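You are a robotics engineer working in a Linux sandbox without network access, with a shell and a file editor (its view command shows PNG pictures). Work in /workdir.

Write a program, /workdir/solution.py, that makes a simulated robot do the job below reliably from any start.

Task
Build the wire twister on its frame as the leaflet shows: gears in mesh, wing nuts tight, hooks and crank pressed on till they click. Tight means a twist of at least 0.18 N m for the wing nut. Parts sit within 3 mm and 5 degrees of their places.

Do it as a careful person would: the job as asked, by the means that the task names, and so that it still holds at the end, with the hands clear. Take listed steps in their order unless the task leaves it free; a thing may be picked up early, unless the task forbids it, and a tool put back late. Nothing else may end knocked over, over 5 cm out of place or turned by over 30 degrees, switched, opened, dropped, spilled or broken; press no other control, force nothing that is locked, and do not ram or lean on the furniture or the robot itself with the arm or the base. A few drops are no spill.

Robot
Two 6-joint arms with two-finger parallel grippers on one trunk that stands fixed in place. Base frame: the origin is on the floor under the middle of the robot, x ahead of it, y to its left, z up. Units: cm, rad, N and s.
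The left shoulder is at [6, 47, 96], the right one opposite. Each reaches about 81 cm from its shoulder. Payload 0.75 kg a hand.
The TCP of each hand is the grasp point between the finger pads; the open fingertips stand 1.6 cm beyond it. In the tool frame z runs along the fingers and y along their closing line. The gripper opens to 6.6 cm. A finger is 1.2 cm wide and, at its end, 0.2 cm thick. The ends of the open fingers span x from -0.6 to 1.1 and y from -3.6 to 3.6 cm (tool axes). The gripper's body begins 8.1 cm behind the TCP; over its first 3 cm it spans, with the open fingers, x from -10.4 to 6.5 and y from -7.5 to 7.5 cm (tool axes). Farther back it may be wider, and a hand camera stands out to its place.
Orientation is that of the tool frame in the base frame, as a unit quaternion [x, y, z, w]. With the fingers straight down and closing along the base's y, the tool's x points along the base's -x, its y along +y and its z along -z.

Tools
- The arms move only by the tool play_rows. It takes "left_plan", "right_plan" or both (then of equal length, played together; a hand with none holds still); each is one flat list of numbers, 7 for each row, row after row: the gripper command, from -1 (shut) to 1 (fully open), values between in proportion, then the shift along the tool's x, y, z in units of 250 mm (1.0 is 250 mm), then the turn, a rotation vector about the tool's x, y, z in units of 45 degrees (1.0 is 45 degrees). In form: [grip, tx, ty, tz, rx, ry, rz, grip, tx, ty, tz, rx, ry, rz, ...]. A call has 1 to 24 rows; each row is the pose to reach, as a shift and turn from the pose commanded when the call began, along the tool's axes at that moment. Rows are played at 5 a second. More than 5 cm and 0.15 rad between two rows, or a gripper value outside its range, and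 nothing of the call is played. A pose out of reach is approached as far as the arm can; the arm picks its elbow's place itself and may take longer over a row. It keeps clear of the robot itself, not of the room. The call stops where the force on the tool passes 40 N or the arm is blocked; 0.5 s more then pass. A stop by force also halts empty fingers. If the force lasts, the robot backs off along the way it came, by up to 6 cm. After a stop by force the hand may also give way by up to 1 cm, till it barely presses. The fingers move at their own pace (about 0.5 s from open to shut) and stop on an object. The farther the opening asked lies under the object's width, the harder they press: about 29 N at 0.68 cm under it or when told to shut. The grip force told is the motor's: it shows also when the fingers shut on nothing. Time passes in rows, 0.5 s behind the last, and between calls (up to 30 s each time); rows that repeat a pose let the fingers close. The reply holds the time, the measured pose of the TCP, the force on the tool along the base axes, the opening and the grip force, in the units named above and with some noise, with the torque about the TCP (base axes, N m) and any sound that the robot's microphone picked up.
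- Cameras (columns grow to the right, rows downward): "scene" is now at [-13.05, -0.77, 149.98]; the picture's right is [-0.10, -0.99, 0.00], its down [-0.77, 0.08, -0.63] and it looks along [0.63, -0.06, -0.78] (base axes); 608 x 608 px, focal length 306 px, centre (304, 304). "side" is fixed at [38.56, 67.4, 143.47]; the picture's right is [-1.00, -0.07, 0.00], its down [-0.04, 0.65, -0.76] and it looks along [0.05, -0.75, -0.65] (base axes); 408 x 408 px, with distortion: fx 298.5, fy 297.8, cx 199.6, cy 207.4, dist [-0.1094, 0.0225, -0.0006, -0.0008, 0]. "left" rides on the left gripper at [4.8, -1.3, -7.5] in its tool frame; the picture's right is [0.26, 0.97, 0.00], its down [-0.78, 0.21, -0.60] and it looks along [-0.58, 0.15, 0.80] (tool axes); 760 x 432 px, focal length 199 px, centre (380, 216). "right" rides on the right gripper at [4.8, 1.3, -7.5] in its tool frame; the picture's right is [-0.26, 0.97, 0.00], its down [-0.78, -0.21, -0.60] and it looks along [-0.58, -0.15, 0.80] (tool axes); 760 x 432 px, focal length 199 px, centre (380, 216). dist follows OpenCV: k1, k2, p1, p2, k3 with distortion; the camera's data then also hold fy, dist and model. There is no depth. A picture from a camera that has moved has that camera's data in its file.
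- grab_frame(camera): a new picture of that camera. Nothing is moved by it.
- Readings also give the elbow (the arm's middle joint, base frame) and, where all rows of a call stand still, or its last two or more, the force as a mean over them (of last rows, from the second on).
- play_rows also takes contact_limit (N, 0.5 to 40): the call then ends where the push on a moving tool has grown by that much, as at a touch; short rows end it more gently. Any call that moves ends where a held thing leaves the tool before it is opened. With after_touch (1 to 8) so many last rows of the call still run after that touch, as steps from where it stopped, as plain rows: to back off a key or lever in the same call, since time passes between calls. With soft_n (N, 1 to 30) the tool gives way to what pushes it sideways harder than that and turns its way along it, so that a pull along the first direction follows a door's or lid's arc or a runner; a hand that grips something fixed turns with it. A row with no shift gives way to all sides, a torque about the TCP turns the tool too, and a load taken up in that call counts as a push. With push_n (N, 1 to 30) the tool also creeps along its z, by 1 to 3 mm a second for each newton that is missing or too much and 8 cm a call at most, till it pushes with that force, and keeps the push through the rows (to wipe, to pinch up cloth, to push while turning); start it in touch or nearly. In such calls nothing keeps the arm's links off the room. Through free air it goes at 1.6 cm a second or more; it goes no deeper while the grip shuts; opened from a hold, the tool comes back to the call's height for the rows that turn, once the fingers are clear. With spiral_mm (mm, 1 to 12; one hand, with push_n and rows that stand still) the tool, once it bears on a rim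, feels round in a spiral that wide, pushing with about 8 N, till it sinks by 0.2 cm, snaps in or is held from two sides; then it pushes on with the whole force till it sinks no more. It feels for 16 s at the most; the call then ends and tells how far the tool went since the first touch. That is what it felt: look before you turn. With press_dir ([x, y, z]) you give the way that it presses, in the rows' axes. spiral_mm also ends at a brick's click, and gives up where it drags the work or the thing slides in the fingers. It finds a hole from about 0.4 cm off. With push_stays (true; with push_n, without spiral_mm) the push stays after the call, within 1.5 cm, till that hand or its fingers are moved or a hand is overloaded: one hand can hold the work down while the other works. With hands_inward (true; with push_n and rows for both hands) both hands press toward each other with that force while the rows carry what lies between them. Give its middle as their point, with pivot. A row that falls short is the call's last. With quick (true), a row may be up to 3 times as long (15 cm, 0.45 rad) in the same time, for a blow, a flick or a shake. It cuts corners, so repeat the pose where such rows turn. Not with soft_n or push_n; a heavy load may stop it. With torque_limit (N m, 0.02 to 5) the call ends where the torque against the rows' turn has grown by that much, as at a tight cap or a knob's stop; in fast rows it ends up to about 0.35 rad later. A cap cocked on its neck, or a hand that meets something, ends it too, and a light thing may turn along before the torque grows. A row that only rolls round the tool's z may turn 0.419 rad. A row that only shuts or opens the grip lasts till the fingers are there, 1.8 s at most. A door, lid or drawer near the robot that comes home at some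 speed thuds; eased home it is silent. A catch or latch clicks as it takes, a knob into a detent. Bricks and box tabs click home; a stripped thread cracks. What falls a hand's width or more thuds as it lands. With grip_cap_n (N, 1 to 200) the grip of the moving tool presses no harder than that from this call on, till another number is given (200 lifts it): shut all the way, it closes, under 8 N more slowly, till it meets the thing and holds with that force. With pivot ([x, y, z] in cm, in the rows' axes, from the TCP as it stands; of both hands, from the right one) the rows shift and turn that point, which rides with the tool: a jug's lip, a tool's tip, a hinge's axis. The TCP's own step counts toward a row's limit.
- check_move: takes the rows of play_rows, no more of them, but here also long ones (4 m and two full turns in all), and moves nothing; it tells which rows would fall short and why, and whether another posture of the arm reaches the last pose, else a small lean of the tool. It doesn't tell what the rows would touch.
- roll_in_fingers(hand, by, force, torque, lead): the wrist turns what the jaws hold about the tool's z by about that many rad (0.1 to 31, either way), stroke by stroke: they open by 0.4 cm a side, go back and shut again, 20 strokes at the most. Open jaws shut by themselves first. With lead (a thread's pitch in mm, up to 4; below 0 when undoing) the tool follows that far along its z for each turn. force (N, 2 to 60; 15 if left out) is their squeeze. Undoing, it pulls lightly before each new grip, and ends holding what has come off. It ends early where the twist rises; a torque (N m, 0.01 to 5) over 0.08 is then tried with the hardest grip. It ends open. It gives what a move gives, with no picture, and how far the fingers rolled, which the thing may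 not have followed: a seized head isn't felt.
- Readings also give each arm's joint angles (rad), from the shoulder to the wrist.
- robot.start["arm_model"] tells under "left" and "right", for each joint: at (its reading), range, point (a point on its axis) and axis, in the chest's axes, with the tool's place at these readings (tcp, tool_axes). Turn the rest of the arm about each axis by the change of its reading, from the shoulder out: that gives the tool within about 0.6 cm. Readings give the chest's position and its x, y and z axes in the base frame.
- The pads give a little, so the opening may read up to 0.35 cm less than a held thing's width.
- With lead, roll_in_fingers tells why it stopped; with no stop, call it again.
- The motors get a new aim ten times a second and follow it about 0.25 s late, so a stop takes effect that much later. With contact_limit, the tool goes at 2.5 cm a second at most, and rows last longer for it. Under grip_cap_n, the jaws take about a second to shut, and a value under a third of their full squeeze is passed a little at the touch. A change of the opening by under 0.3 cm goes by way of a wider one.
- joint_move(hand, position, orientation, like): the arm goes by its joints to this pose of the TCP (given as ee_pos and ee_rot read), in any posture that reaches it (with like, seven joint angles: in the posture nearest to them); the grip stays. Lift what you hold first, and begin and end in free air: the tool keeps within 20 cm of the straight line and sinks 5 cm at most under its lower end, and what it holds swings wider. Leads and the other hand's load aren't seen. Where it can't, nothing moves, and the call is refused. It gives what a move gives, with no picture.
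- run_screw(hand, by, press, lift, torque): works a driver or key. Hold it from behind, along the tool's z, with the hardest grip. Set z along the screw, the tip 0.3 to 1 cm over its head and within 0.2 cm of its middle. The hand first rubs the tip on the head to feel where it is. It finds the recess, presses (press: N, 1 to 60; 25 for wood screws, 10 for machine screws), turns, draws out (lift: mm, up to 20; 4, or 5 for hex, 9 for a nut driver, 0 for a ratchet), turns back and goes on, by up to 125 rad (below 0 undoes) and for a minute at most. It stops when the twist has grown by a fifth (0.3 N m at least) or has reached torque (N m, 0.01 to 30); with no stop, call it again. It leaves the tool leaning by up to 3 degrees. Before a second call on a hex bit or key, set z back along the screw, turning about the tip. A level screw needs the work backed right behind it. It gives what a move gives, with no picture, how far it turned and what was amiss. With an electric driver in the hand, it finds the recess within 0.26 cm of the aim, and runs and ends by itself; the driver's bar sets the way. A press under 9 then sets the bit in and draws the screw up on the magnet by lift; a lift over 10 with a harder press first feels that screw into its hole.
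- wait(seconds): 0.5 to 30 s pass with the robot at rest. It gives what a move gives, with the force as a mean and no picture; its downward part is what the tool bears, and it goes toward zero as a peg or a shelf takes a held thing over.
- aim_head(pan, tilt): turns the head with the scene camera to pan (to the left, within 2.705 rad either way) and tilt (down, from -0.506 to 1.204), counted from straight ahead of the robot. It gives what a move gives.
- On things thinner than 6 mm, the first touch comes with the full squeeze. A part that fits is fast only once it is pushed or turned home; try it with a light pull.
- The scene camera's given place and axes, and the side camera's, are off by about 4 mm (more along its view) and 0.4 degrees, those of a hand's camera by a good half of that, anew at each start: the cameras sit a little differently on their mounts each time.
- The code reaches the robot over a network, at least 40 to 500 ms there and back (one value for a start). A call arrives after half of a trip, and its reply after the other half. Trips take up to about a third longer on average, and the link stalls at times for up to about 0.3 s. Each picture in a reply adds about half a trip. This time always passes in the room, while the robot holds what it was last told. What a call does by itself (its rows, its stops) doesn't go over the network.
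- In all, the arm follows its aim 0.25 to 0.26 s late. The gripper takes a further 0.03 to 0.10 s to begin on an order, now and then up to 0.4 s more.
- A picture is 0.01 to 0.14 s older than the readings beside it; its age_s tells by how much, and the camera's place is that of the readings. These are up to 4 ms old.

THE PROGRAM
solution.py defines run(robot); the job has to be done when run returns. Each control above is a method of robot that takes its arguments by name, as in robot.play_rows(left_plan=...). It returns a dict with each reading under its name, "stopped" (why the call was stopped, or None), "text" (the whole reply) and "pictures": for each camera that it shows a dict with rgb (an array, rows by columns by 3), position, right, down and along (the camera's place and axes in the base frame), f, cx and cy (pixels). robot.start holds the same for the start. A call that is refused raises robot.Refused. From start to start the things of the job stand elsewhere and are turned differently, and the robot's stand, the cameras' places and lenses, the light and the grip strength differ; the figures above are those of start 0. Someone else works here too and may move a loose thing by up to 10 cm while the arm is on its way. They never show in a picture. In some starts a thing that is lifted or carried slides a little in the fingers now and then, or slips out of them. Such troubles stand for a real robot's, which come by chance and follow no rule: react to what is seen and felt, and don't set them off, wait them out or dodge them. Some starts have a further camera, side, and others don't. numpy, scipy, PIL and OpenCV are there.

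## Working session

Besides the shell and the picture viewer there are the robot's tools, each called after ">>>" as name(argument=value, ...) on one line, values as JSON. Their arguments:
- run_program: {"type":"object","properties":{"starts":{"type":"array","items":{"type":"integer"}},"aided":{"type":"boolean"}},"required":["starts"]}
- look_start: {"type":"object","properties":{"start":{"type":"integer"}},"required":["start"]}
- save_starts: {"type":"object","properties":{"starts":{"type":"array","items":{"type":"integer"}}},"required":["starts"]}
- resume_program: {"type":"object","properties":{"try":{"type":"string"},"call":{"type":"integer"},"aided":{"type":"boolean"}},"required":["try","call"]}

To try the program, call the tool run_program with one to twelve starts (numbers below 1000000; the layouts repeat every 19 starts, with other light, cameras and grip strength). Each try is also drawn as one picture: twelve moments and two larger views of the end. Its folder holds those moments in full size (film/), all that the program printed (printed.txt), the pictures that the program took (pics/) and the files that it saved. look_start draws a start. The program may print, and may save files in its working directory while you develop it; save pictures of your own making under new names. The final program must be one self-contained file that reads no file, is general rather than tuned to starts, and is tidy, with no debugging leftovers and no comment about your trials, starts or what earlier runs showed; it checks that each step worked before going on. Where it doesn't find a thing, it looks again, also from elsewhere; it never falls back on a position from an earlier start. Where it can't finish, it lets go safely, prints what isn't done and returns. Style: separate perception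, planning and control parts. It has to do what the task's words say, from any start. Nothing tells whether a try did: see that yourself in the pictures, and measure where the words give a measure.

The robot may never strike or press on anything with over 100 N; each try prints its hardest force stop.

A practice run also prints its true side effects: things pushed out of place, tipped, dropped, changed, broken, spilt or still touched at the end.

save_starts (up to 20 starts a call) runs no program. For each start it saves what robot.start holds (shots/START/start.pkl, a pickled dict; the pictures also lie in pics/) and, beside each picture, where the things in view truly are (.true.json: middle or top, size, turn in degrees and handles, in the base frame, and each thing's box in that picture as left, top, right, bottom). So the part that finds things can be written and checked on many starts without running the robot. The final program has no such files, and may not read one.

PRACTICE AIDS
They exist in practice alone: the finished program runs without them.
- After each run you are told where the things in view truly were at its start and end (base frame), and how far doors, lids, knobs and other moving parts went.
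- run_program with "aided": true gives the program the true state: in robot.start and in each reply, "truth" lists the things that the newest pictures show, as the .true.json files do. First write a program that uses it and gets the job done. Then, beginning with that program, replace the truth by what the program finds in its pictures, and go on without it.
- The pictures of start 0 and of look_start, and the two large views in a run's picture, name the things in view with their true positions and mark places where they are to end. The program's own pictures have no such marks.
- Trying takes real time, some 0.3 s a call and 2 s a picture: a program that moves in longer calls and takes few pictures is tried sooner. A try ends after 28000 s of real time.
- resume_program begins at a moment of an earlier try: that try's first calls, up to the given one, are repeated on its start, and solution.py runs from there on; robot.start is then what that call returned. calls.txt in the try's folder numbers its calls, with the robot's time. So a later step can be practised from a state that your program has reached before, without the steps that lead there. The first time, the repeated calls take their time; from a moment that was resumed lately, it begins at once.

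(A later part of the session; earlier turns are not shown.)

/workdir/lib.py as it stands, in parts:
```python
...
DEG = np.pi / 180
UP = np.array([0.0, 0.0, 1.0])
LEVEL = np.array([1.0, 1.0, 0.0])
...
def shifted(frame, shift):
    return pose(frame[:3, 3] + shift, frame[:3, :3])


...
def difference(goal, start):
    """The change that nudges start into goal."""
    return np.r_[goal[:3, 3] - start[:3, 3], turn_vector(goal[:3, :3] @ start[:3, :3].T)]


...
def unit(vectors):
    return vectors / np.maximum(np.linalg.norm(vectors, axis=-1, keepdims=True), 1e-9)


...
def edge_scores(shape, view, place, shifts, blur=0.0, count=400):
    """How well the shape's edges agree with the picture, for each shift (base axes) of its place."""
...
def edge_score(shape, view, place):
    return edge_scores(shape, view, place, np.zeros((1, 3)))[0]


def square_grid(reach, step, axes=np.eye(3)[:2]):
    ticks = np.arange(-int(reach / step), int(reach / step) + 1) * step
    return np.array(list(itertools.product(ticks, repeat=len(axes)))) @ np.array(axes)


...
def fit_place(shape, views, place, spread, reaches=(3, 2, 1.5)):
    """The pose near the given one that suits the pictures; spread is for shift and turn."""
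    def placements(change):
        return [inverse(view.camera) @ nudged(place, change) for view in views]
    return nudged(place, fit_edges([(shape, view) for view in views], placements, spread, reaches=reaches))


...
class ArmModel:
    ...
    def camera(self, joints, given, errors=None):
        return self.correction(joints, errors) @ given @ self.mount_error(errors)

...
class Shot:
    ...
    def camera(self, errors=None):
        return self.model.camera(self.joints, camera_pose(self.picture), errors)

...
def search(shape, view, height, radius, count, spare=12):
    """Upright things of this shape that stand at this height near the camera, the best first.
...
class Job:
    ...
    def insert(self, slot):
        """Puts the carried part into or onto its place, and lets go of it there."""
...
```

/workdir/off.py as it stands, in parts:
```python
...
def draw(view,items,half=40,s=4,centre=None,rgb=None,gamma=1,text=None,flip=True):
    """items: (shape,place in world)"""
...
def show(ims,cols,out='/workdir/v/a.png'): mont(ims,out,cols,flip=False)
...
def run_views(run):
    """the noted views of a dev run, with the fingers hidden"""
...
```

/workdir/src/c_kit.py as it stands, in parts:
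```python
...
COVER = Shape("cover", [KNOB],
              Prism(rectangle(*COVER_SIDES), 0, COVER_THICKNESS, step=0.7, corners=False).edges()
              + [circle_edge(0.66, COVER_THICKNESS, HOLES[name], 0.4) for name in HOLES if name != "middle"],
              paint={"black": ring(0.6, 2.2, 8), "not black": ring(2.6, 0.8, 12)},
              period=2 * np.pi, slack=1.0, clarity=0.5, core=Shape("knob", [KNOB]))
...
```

View /workdir/v/a.png

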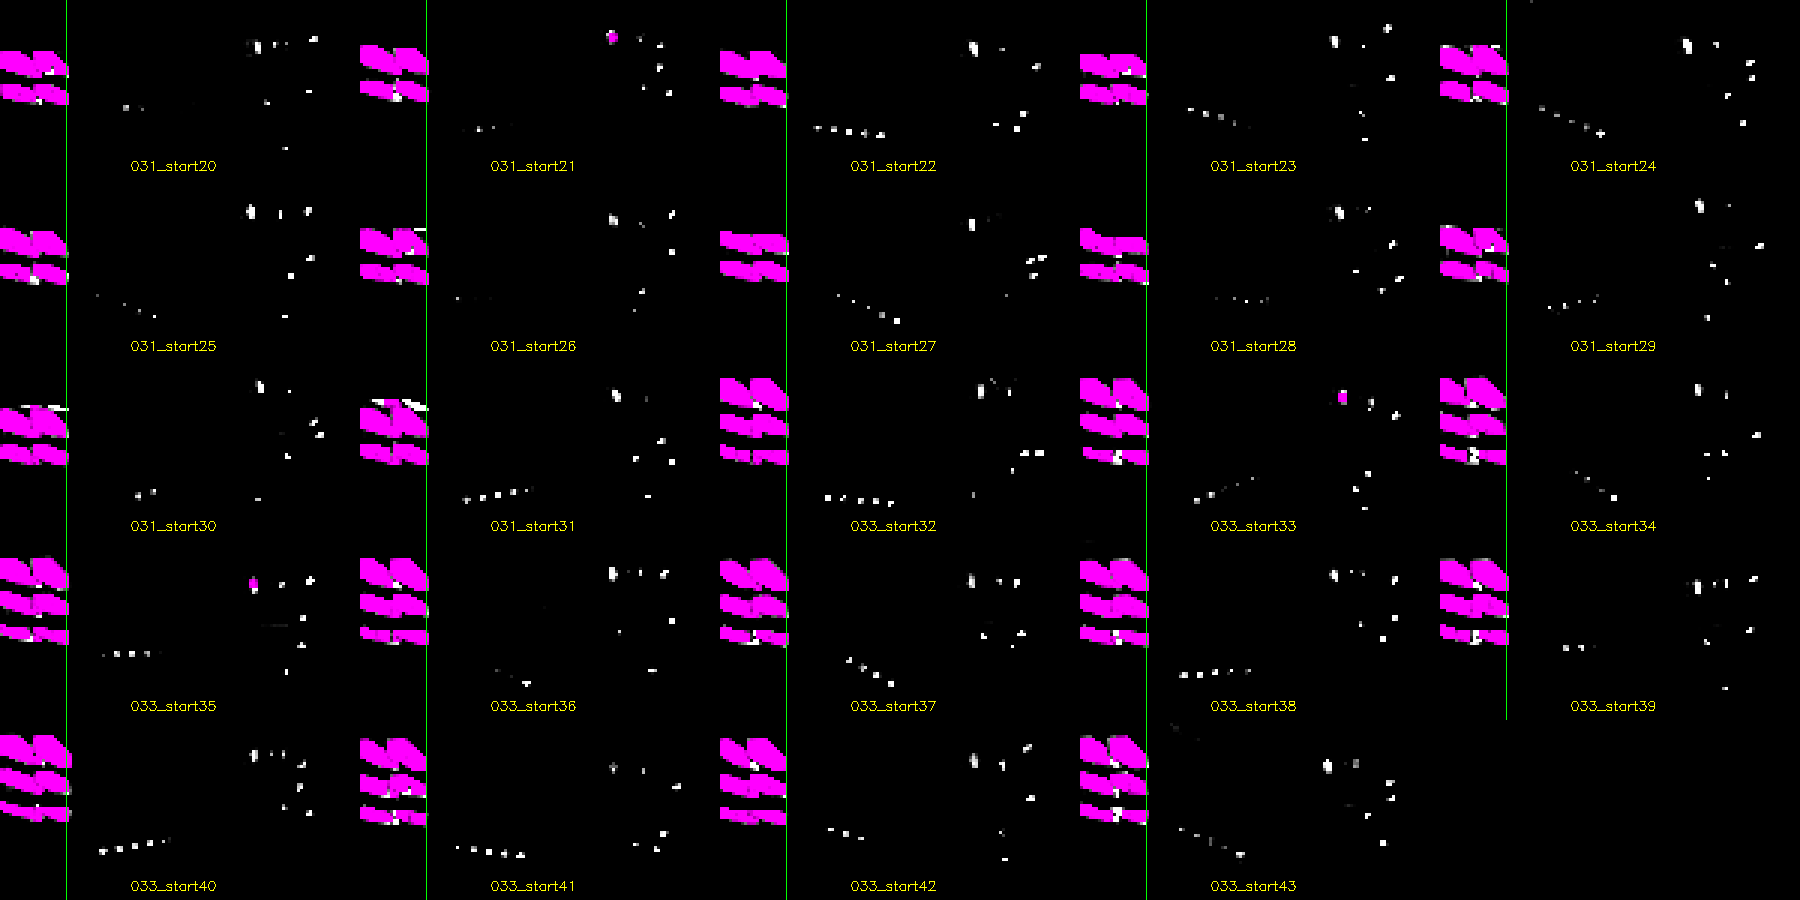

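```bash
cd /workdir; cat > /tmp/a6.py <<'E'
import sys;sys.path.insert(0,"/workdir")
from ds import *
import re
ims=[]
for s in (35,37,38,39,40,43):
    run=f'033_start{s}';V,d=run_views(run)
    L={int(re.search(r'#(\d+)',l).group(1)):l.strip() for l in open(f'runs/{run}/log.txt') if '#' in l}
    T=lambda v:np.array([float(x) for x in re.search(r'T\((\S+) (\S+) (\S+) mm yaw (\S+)',L[v['n']]).groups()])
    C=[v for v in V if v['shape']=='cover' and 'T(' in L[v['n']]]
    ref=T([v for v in C if v['tag']=='slot'][0])
    for v in [v for v in C if v['n']<=[v for v in C if v['tag']=='slot'][0]['n']][:4]:
        if v['tag']=='slot': continue
        view=v['v'];out=unit((v['place'][:3,3]-view.camera[:3,3])*LEVEL);e=(T(v)-ref)[:3]/10
        print(s,v['n'],v['tag'],'err out %.1f side %.1f up %.1f yaw %.0f'%(10*e@out,10*e@np.cross(UP,out),10*e[2],T(v)[3]-ref[3]),end=' | ')
        g=square_grid(.6,.06,[out,UP]);sc=edge_scores(COVER,view,v['place'],g,.8);b=g[sc.argmax()]
        print('score %.2f best %.2f at out %.1f up %.1f'%(edge_scores(COVER,view,v['place'],np.zeros((1,3)),.8)[0],sc.max(),10*b@out,10*b[2]),end=' | ')
        f=fit_place(COVER,[view],shifted(v['place'],b),[.3,.3,.3,.02,.02,.03],(4,3,2,1.5));df=difference(f,v['place']);print('fit out %.1f side %.1f up %.1f'%(10*df[:3]@out,10*df[:3]@np.cross(UP,out),10*df[2]),df[3:]/DEG,'%.2f'%edge_score(COVER,view,f))
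        if s==39 and v['n'] in(88,89): ims.append(draw(view,[(COVER,v['place'])],half=(230,120),s=2,centre=(380,130),gamma=.8))
    del V,C
show(ims,2)
E
python3 /tmp/a6.py
```

```text
35 84 look err out 2.1 side 1.3 up 0.2 yaw 0 | score 0.58 best 0.64 at out 1.2 up -1.8 | fit out 0.7 side 0.1 up -1.3 [ 0.11 -0.03  0.04] 0.64
35 85 hover err out 1.6 side 1.0 up 0.9 yaw 0 | score 0.63 best 0.63 at out 0.0 up 0.0 | fit out 0.4 side 0.1 up 0.1 [-0.    0.04 -0.07] 0.61
35 86 held err out 1.4 side 0.3 up -1.7 yaw 0 | score 0.57 best 0.63 at out 0.6 up -0.6 | fit out 1.0 side -0.1 up -0.3 [-0.16 -0.25 -0.02] 0.62
37 84 look err out -0.7 side -0.2 up -0.1 yaw 0 | score 0.57 best 0.57 at out 0.0 up 0.0 | fit out -0.2 side -0.0 up 0.3 [-0.03  0.23 -0.05] 0.57
37 85 hover err out -0.4 side -0.3 up -0.4 yaw 1 | score 0.53 best 0.55 at out -0.6 up 0.0 | fit out -0.2 side 0.1 up -0.0 [-0.02  0.19 -0.07] 0.52
37 86 held err out -0.6 side -0.1 up 0.1 yaw 1 | score 0.50 best 0.52 at out 0.0 up -0.6 | fit out -0.0 side -0.1 up 0.2 [-0.03  0.01 -0.14] 0.47
38 85 look err out -0.8 side -0.7 up 0.0 yaw 0 | score 0.57 best 0.57 at out 0.0 up 0.0 | fit out -0.1 side -0.1 up 0.1 [-0.09  0.29 -0.06] 0.58
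38 86 hover err out -0.7 side -0.6 up 0.0 yaw 0 | score 0.52 best 0.52 at out 0.0 up 0.0 | fit out -0.2 side -0.2 up 0.0 [-0.1   0.03 -0.05] 0.53
38 87 held err out -0.4 side 0.8 up 0.0 yaw 0 | score 0.52 best 0.56 at out 0.0 up -0.6 | fit out -0.6 side -0.4 up 0.3 [-0.    0.12  0.38] 0.51
39 87 look err out 0.3 side -0.5 up -0.1 yaw 1 | score 0.55 best 0.63 at out 1.8 up -3.0 | fit out 1.1 side -0.2 up -2.1 [-0.17  0.03  0.05] 0.62
39 88 hover err out 2.4 side -0.6 up 1.0 yaw 0 | score 0.47 best 0.50 at out 2.4 up -1.2 | fit out 2.9 side -0.1 up -1.6 [-0.2  -0.03 -0.71] 0.51
39 89 held err out 3.5 side -1.0 up -1.6 yaw -1 | score 0.41 best 0.45 at out 3.0 up -1.8 | fit out 2.9 side -0.6 up -1.2 [-0.69 -0.19 -0.9 ] 0.54
39 91 held err out 2.9 side -1.7 up -2.5 yaw -1 | score 0.40 best 0.44 at out 3.0 up -1.8 | fit out 3.0 side -0.1 up -1.2 [ 1.02  0.27 -0.06] 0.39
40 86 look err out -0.9 side -3.5 up -0.1 yaw -1 | score 0.37 best 0.40 at out 2.4 up -1.8 | fit out 2.7 side 0.2 up -1.6 [-0.09 -0.1  -1.01] 0.43
40 87 hover err out 0.4 side -4.0 up -0.1 yaw 0 | score 0.36 best 0.41 at out 4.2 up -1.8 | fit out 4.5 side 0.3 up -1.9 [-0.39 -0.06 -0.56] 0.41
40 88 held err out 4.1 side -1.3 up -1.8 yaw -1 | score 0.34 best 0.38 at out 3.6 up -1.8 | fit out 3.9 side -0.6 up -1.2 [-0.27 -0.02 -0.49] 0.48
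40 90 held err out -0.1 side -0.2 up -1.7 yaw 0 | score 0.55 best 0.57 at out 0.0 up -0.6 | fit out -0.0 side -0.0 up 0.0 [0.   0.03 0.  ] 0.54
43 84 look err out -0.7 side 1.2 up -0.1 yaw 0 | score 0.65 best 0.65 at out 0.0 up 0.0 | fit out -0.1 side -0.1 up 0.2 [-0.18  0.11 -0.08] 0.66
43 85 hover err out -0.6 side 1.2 up -0.1 yaw 0 | score 0.50 best 0.52 at out -0.6 up 0.0 | fit out -0.5 side 0.7 up -0.2 [-0.16  0.02 -0.09] 0.57
43 86 held err out -0.1 side 0.0 up 0.1 yaw -1 | score 0.52 best 0.56 at out -0.6 up 0.0 | fit out -0.3 side -0.0 up 0.3 [-0.1   0.01 -0.37] 0.60
```

View /workdir/v/a.png

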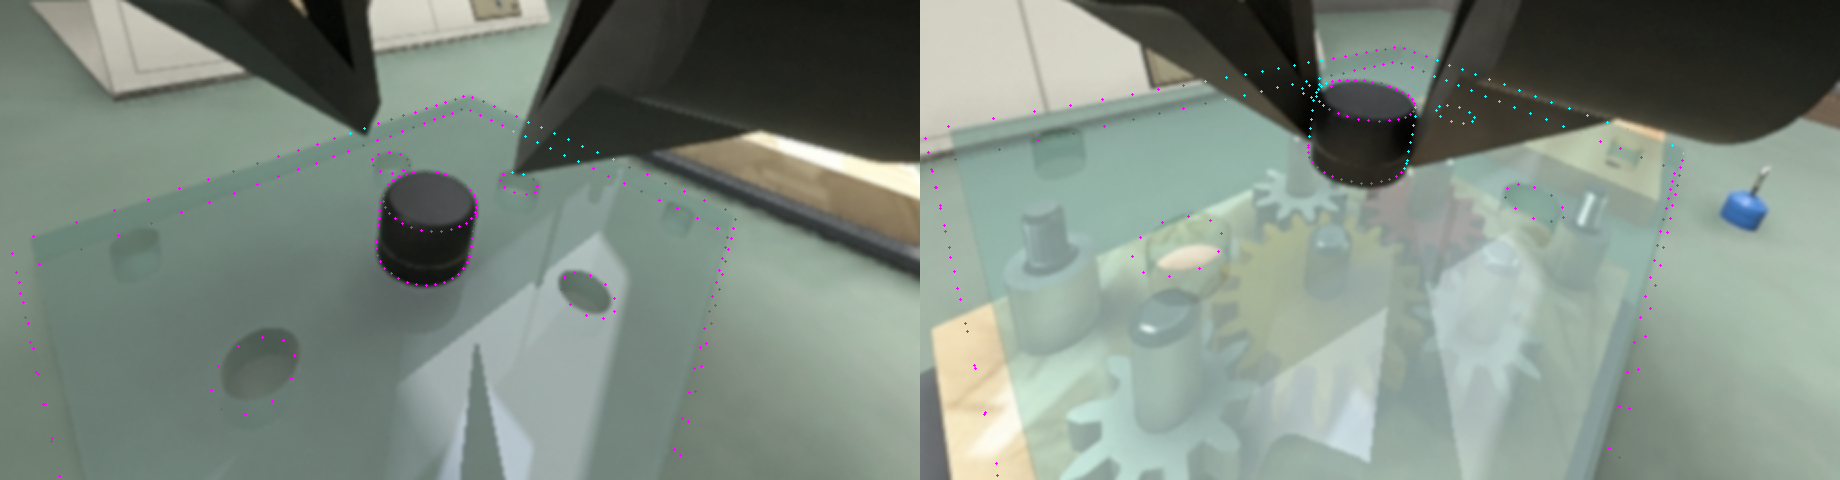

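```bash
cd /workdir; wc -l src/*.py; cat build.sh
```

```text
  195 src/a_geometry.py
  135 src/b_shapes.py
  192 src/c_kit.py
  152 src/d_vision.py
  124 src/e_calib.py
  173 src/f_search.py
  278 src/g_planning.py
  331 src/h_control.py
  173 src/i_lookout.py
  238 src/j_job.py
 1991 total
#!/bin/bash
# ./build.sh [dev files...]: concatenates src/*.py (+ extras) into solution.py; lib.py is always the plain one
cd /workdir; cat src/[a-z]_*.py > lib.py; cat lib.py "$@" > solution.py
```

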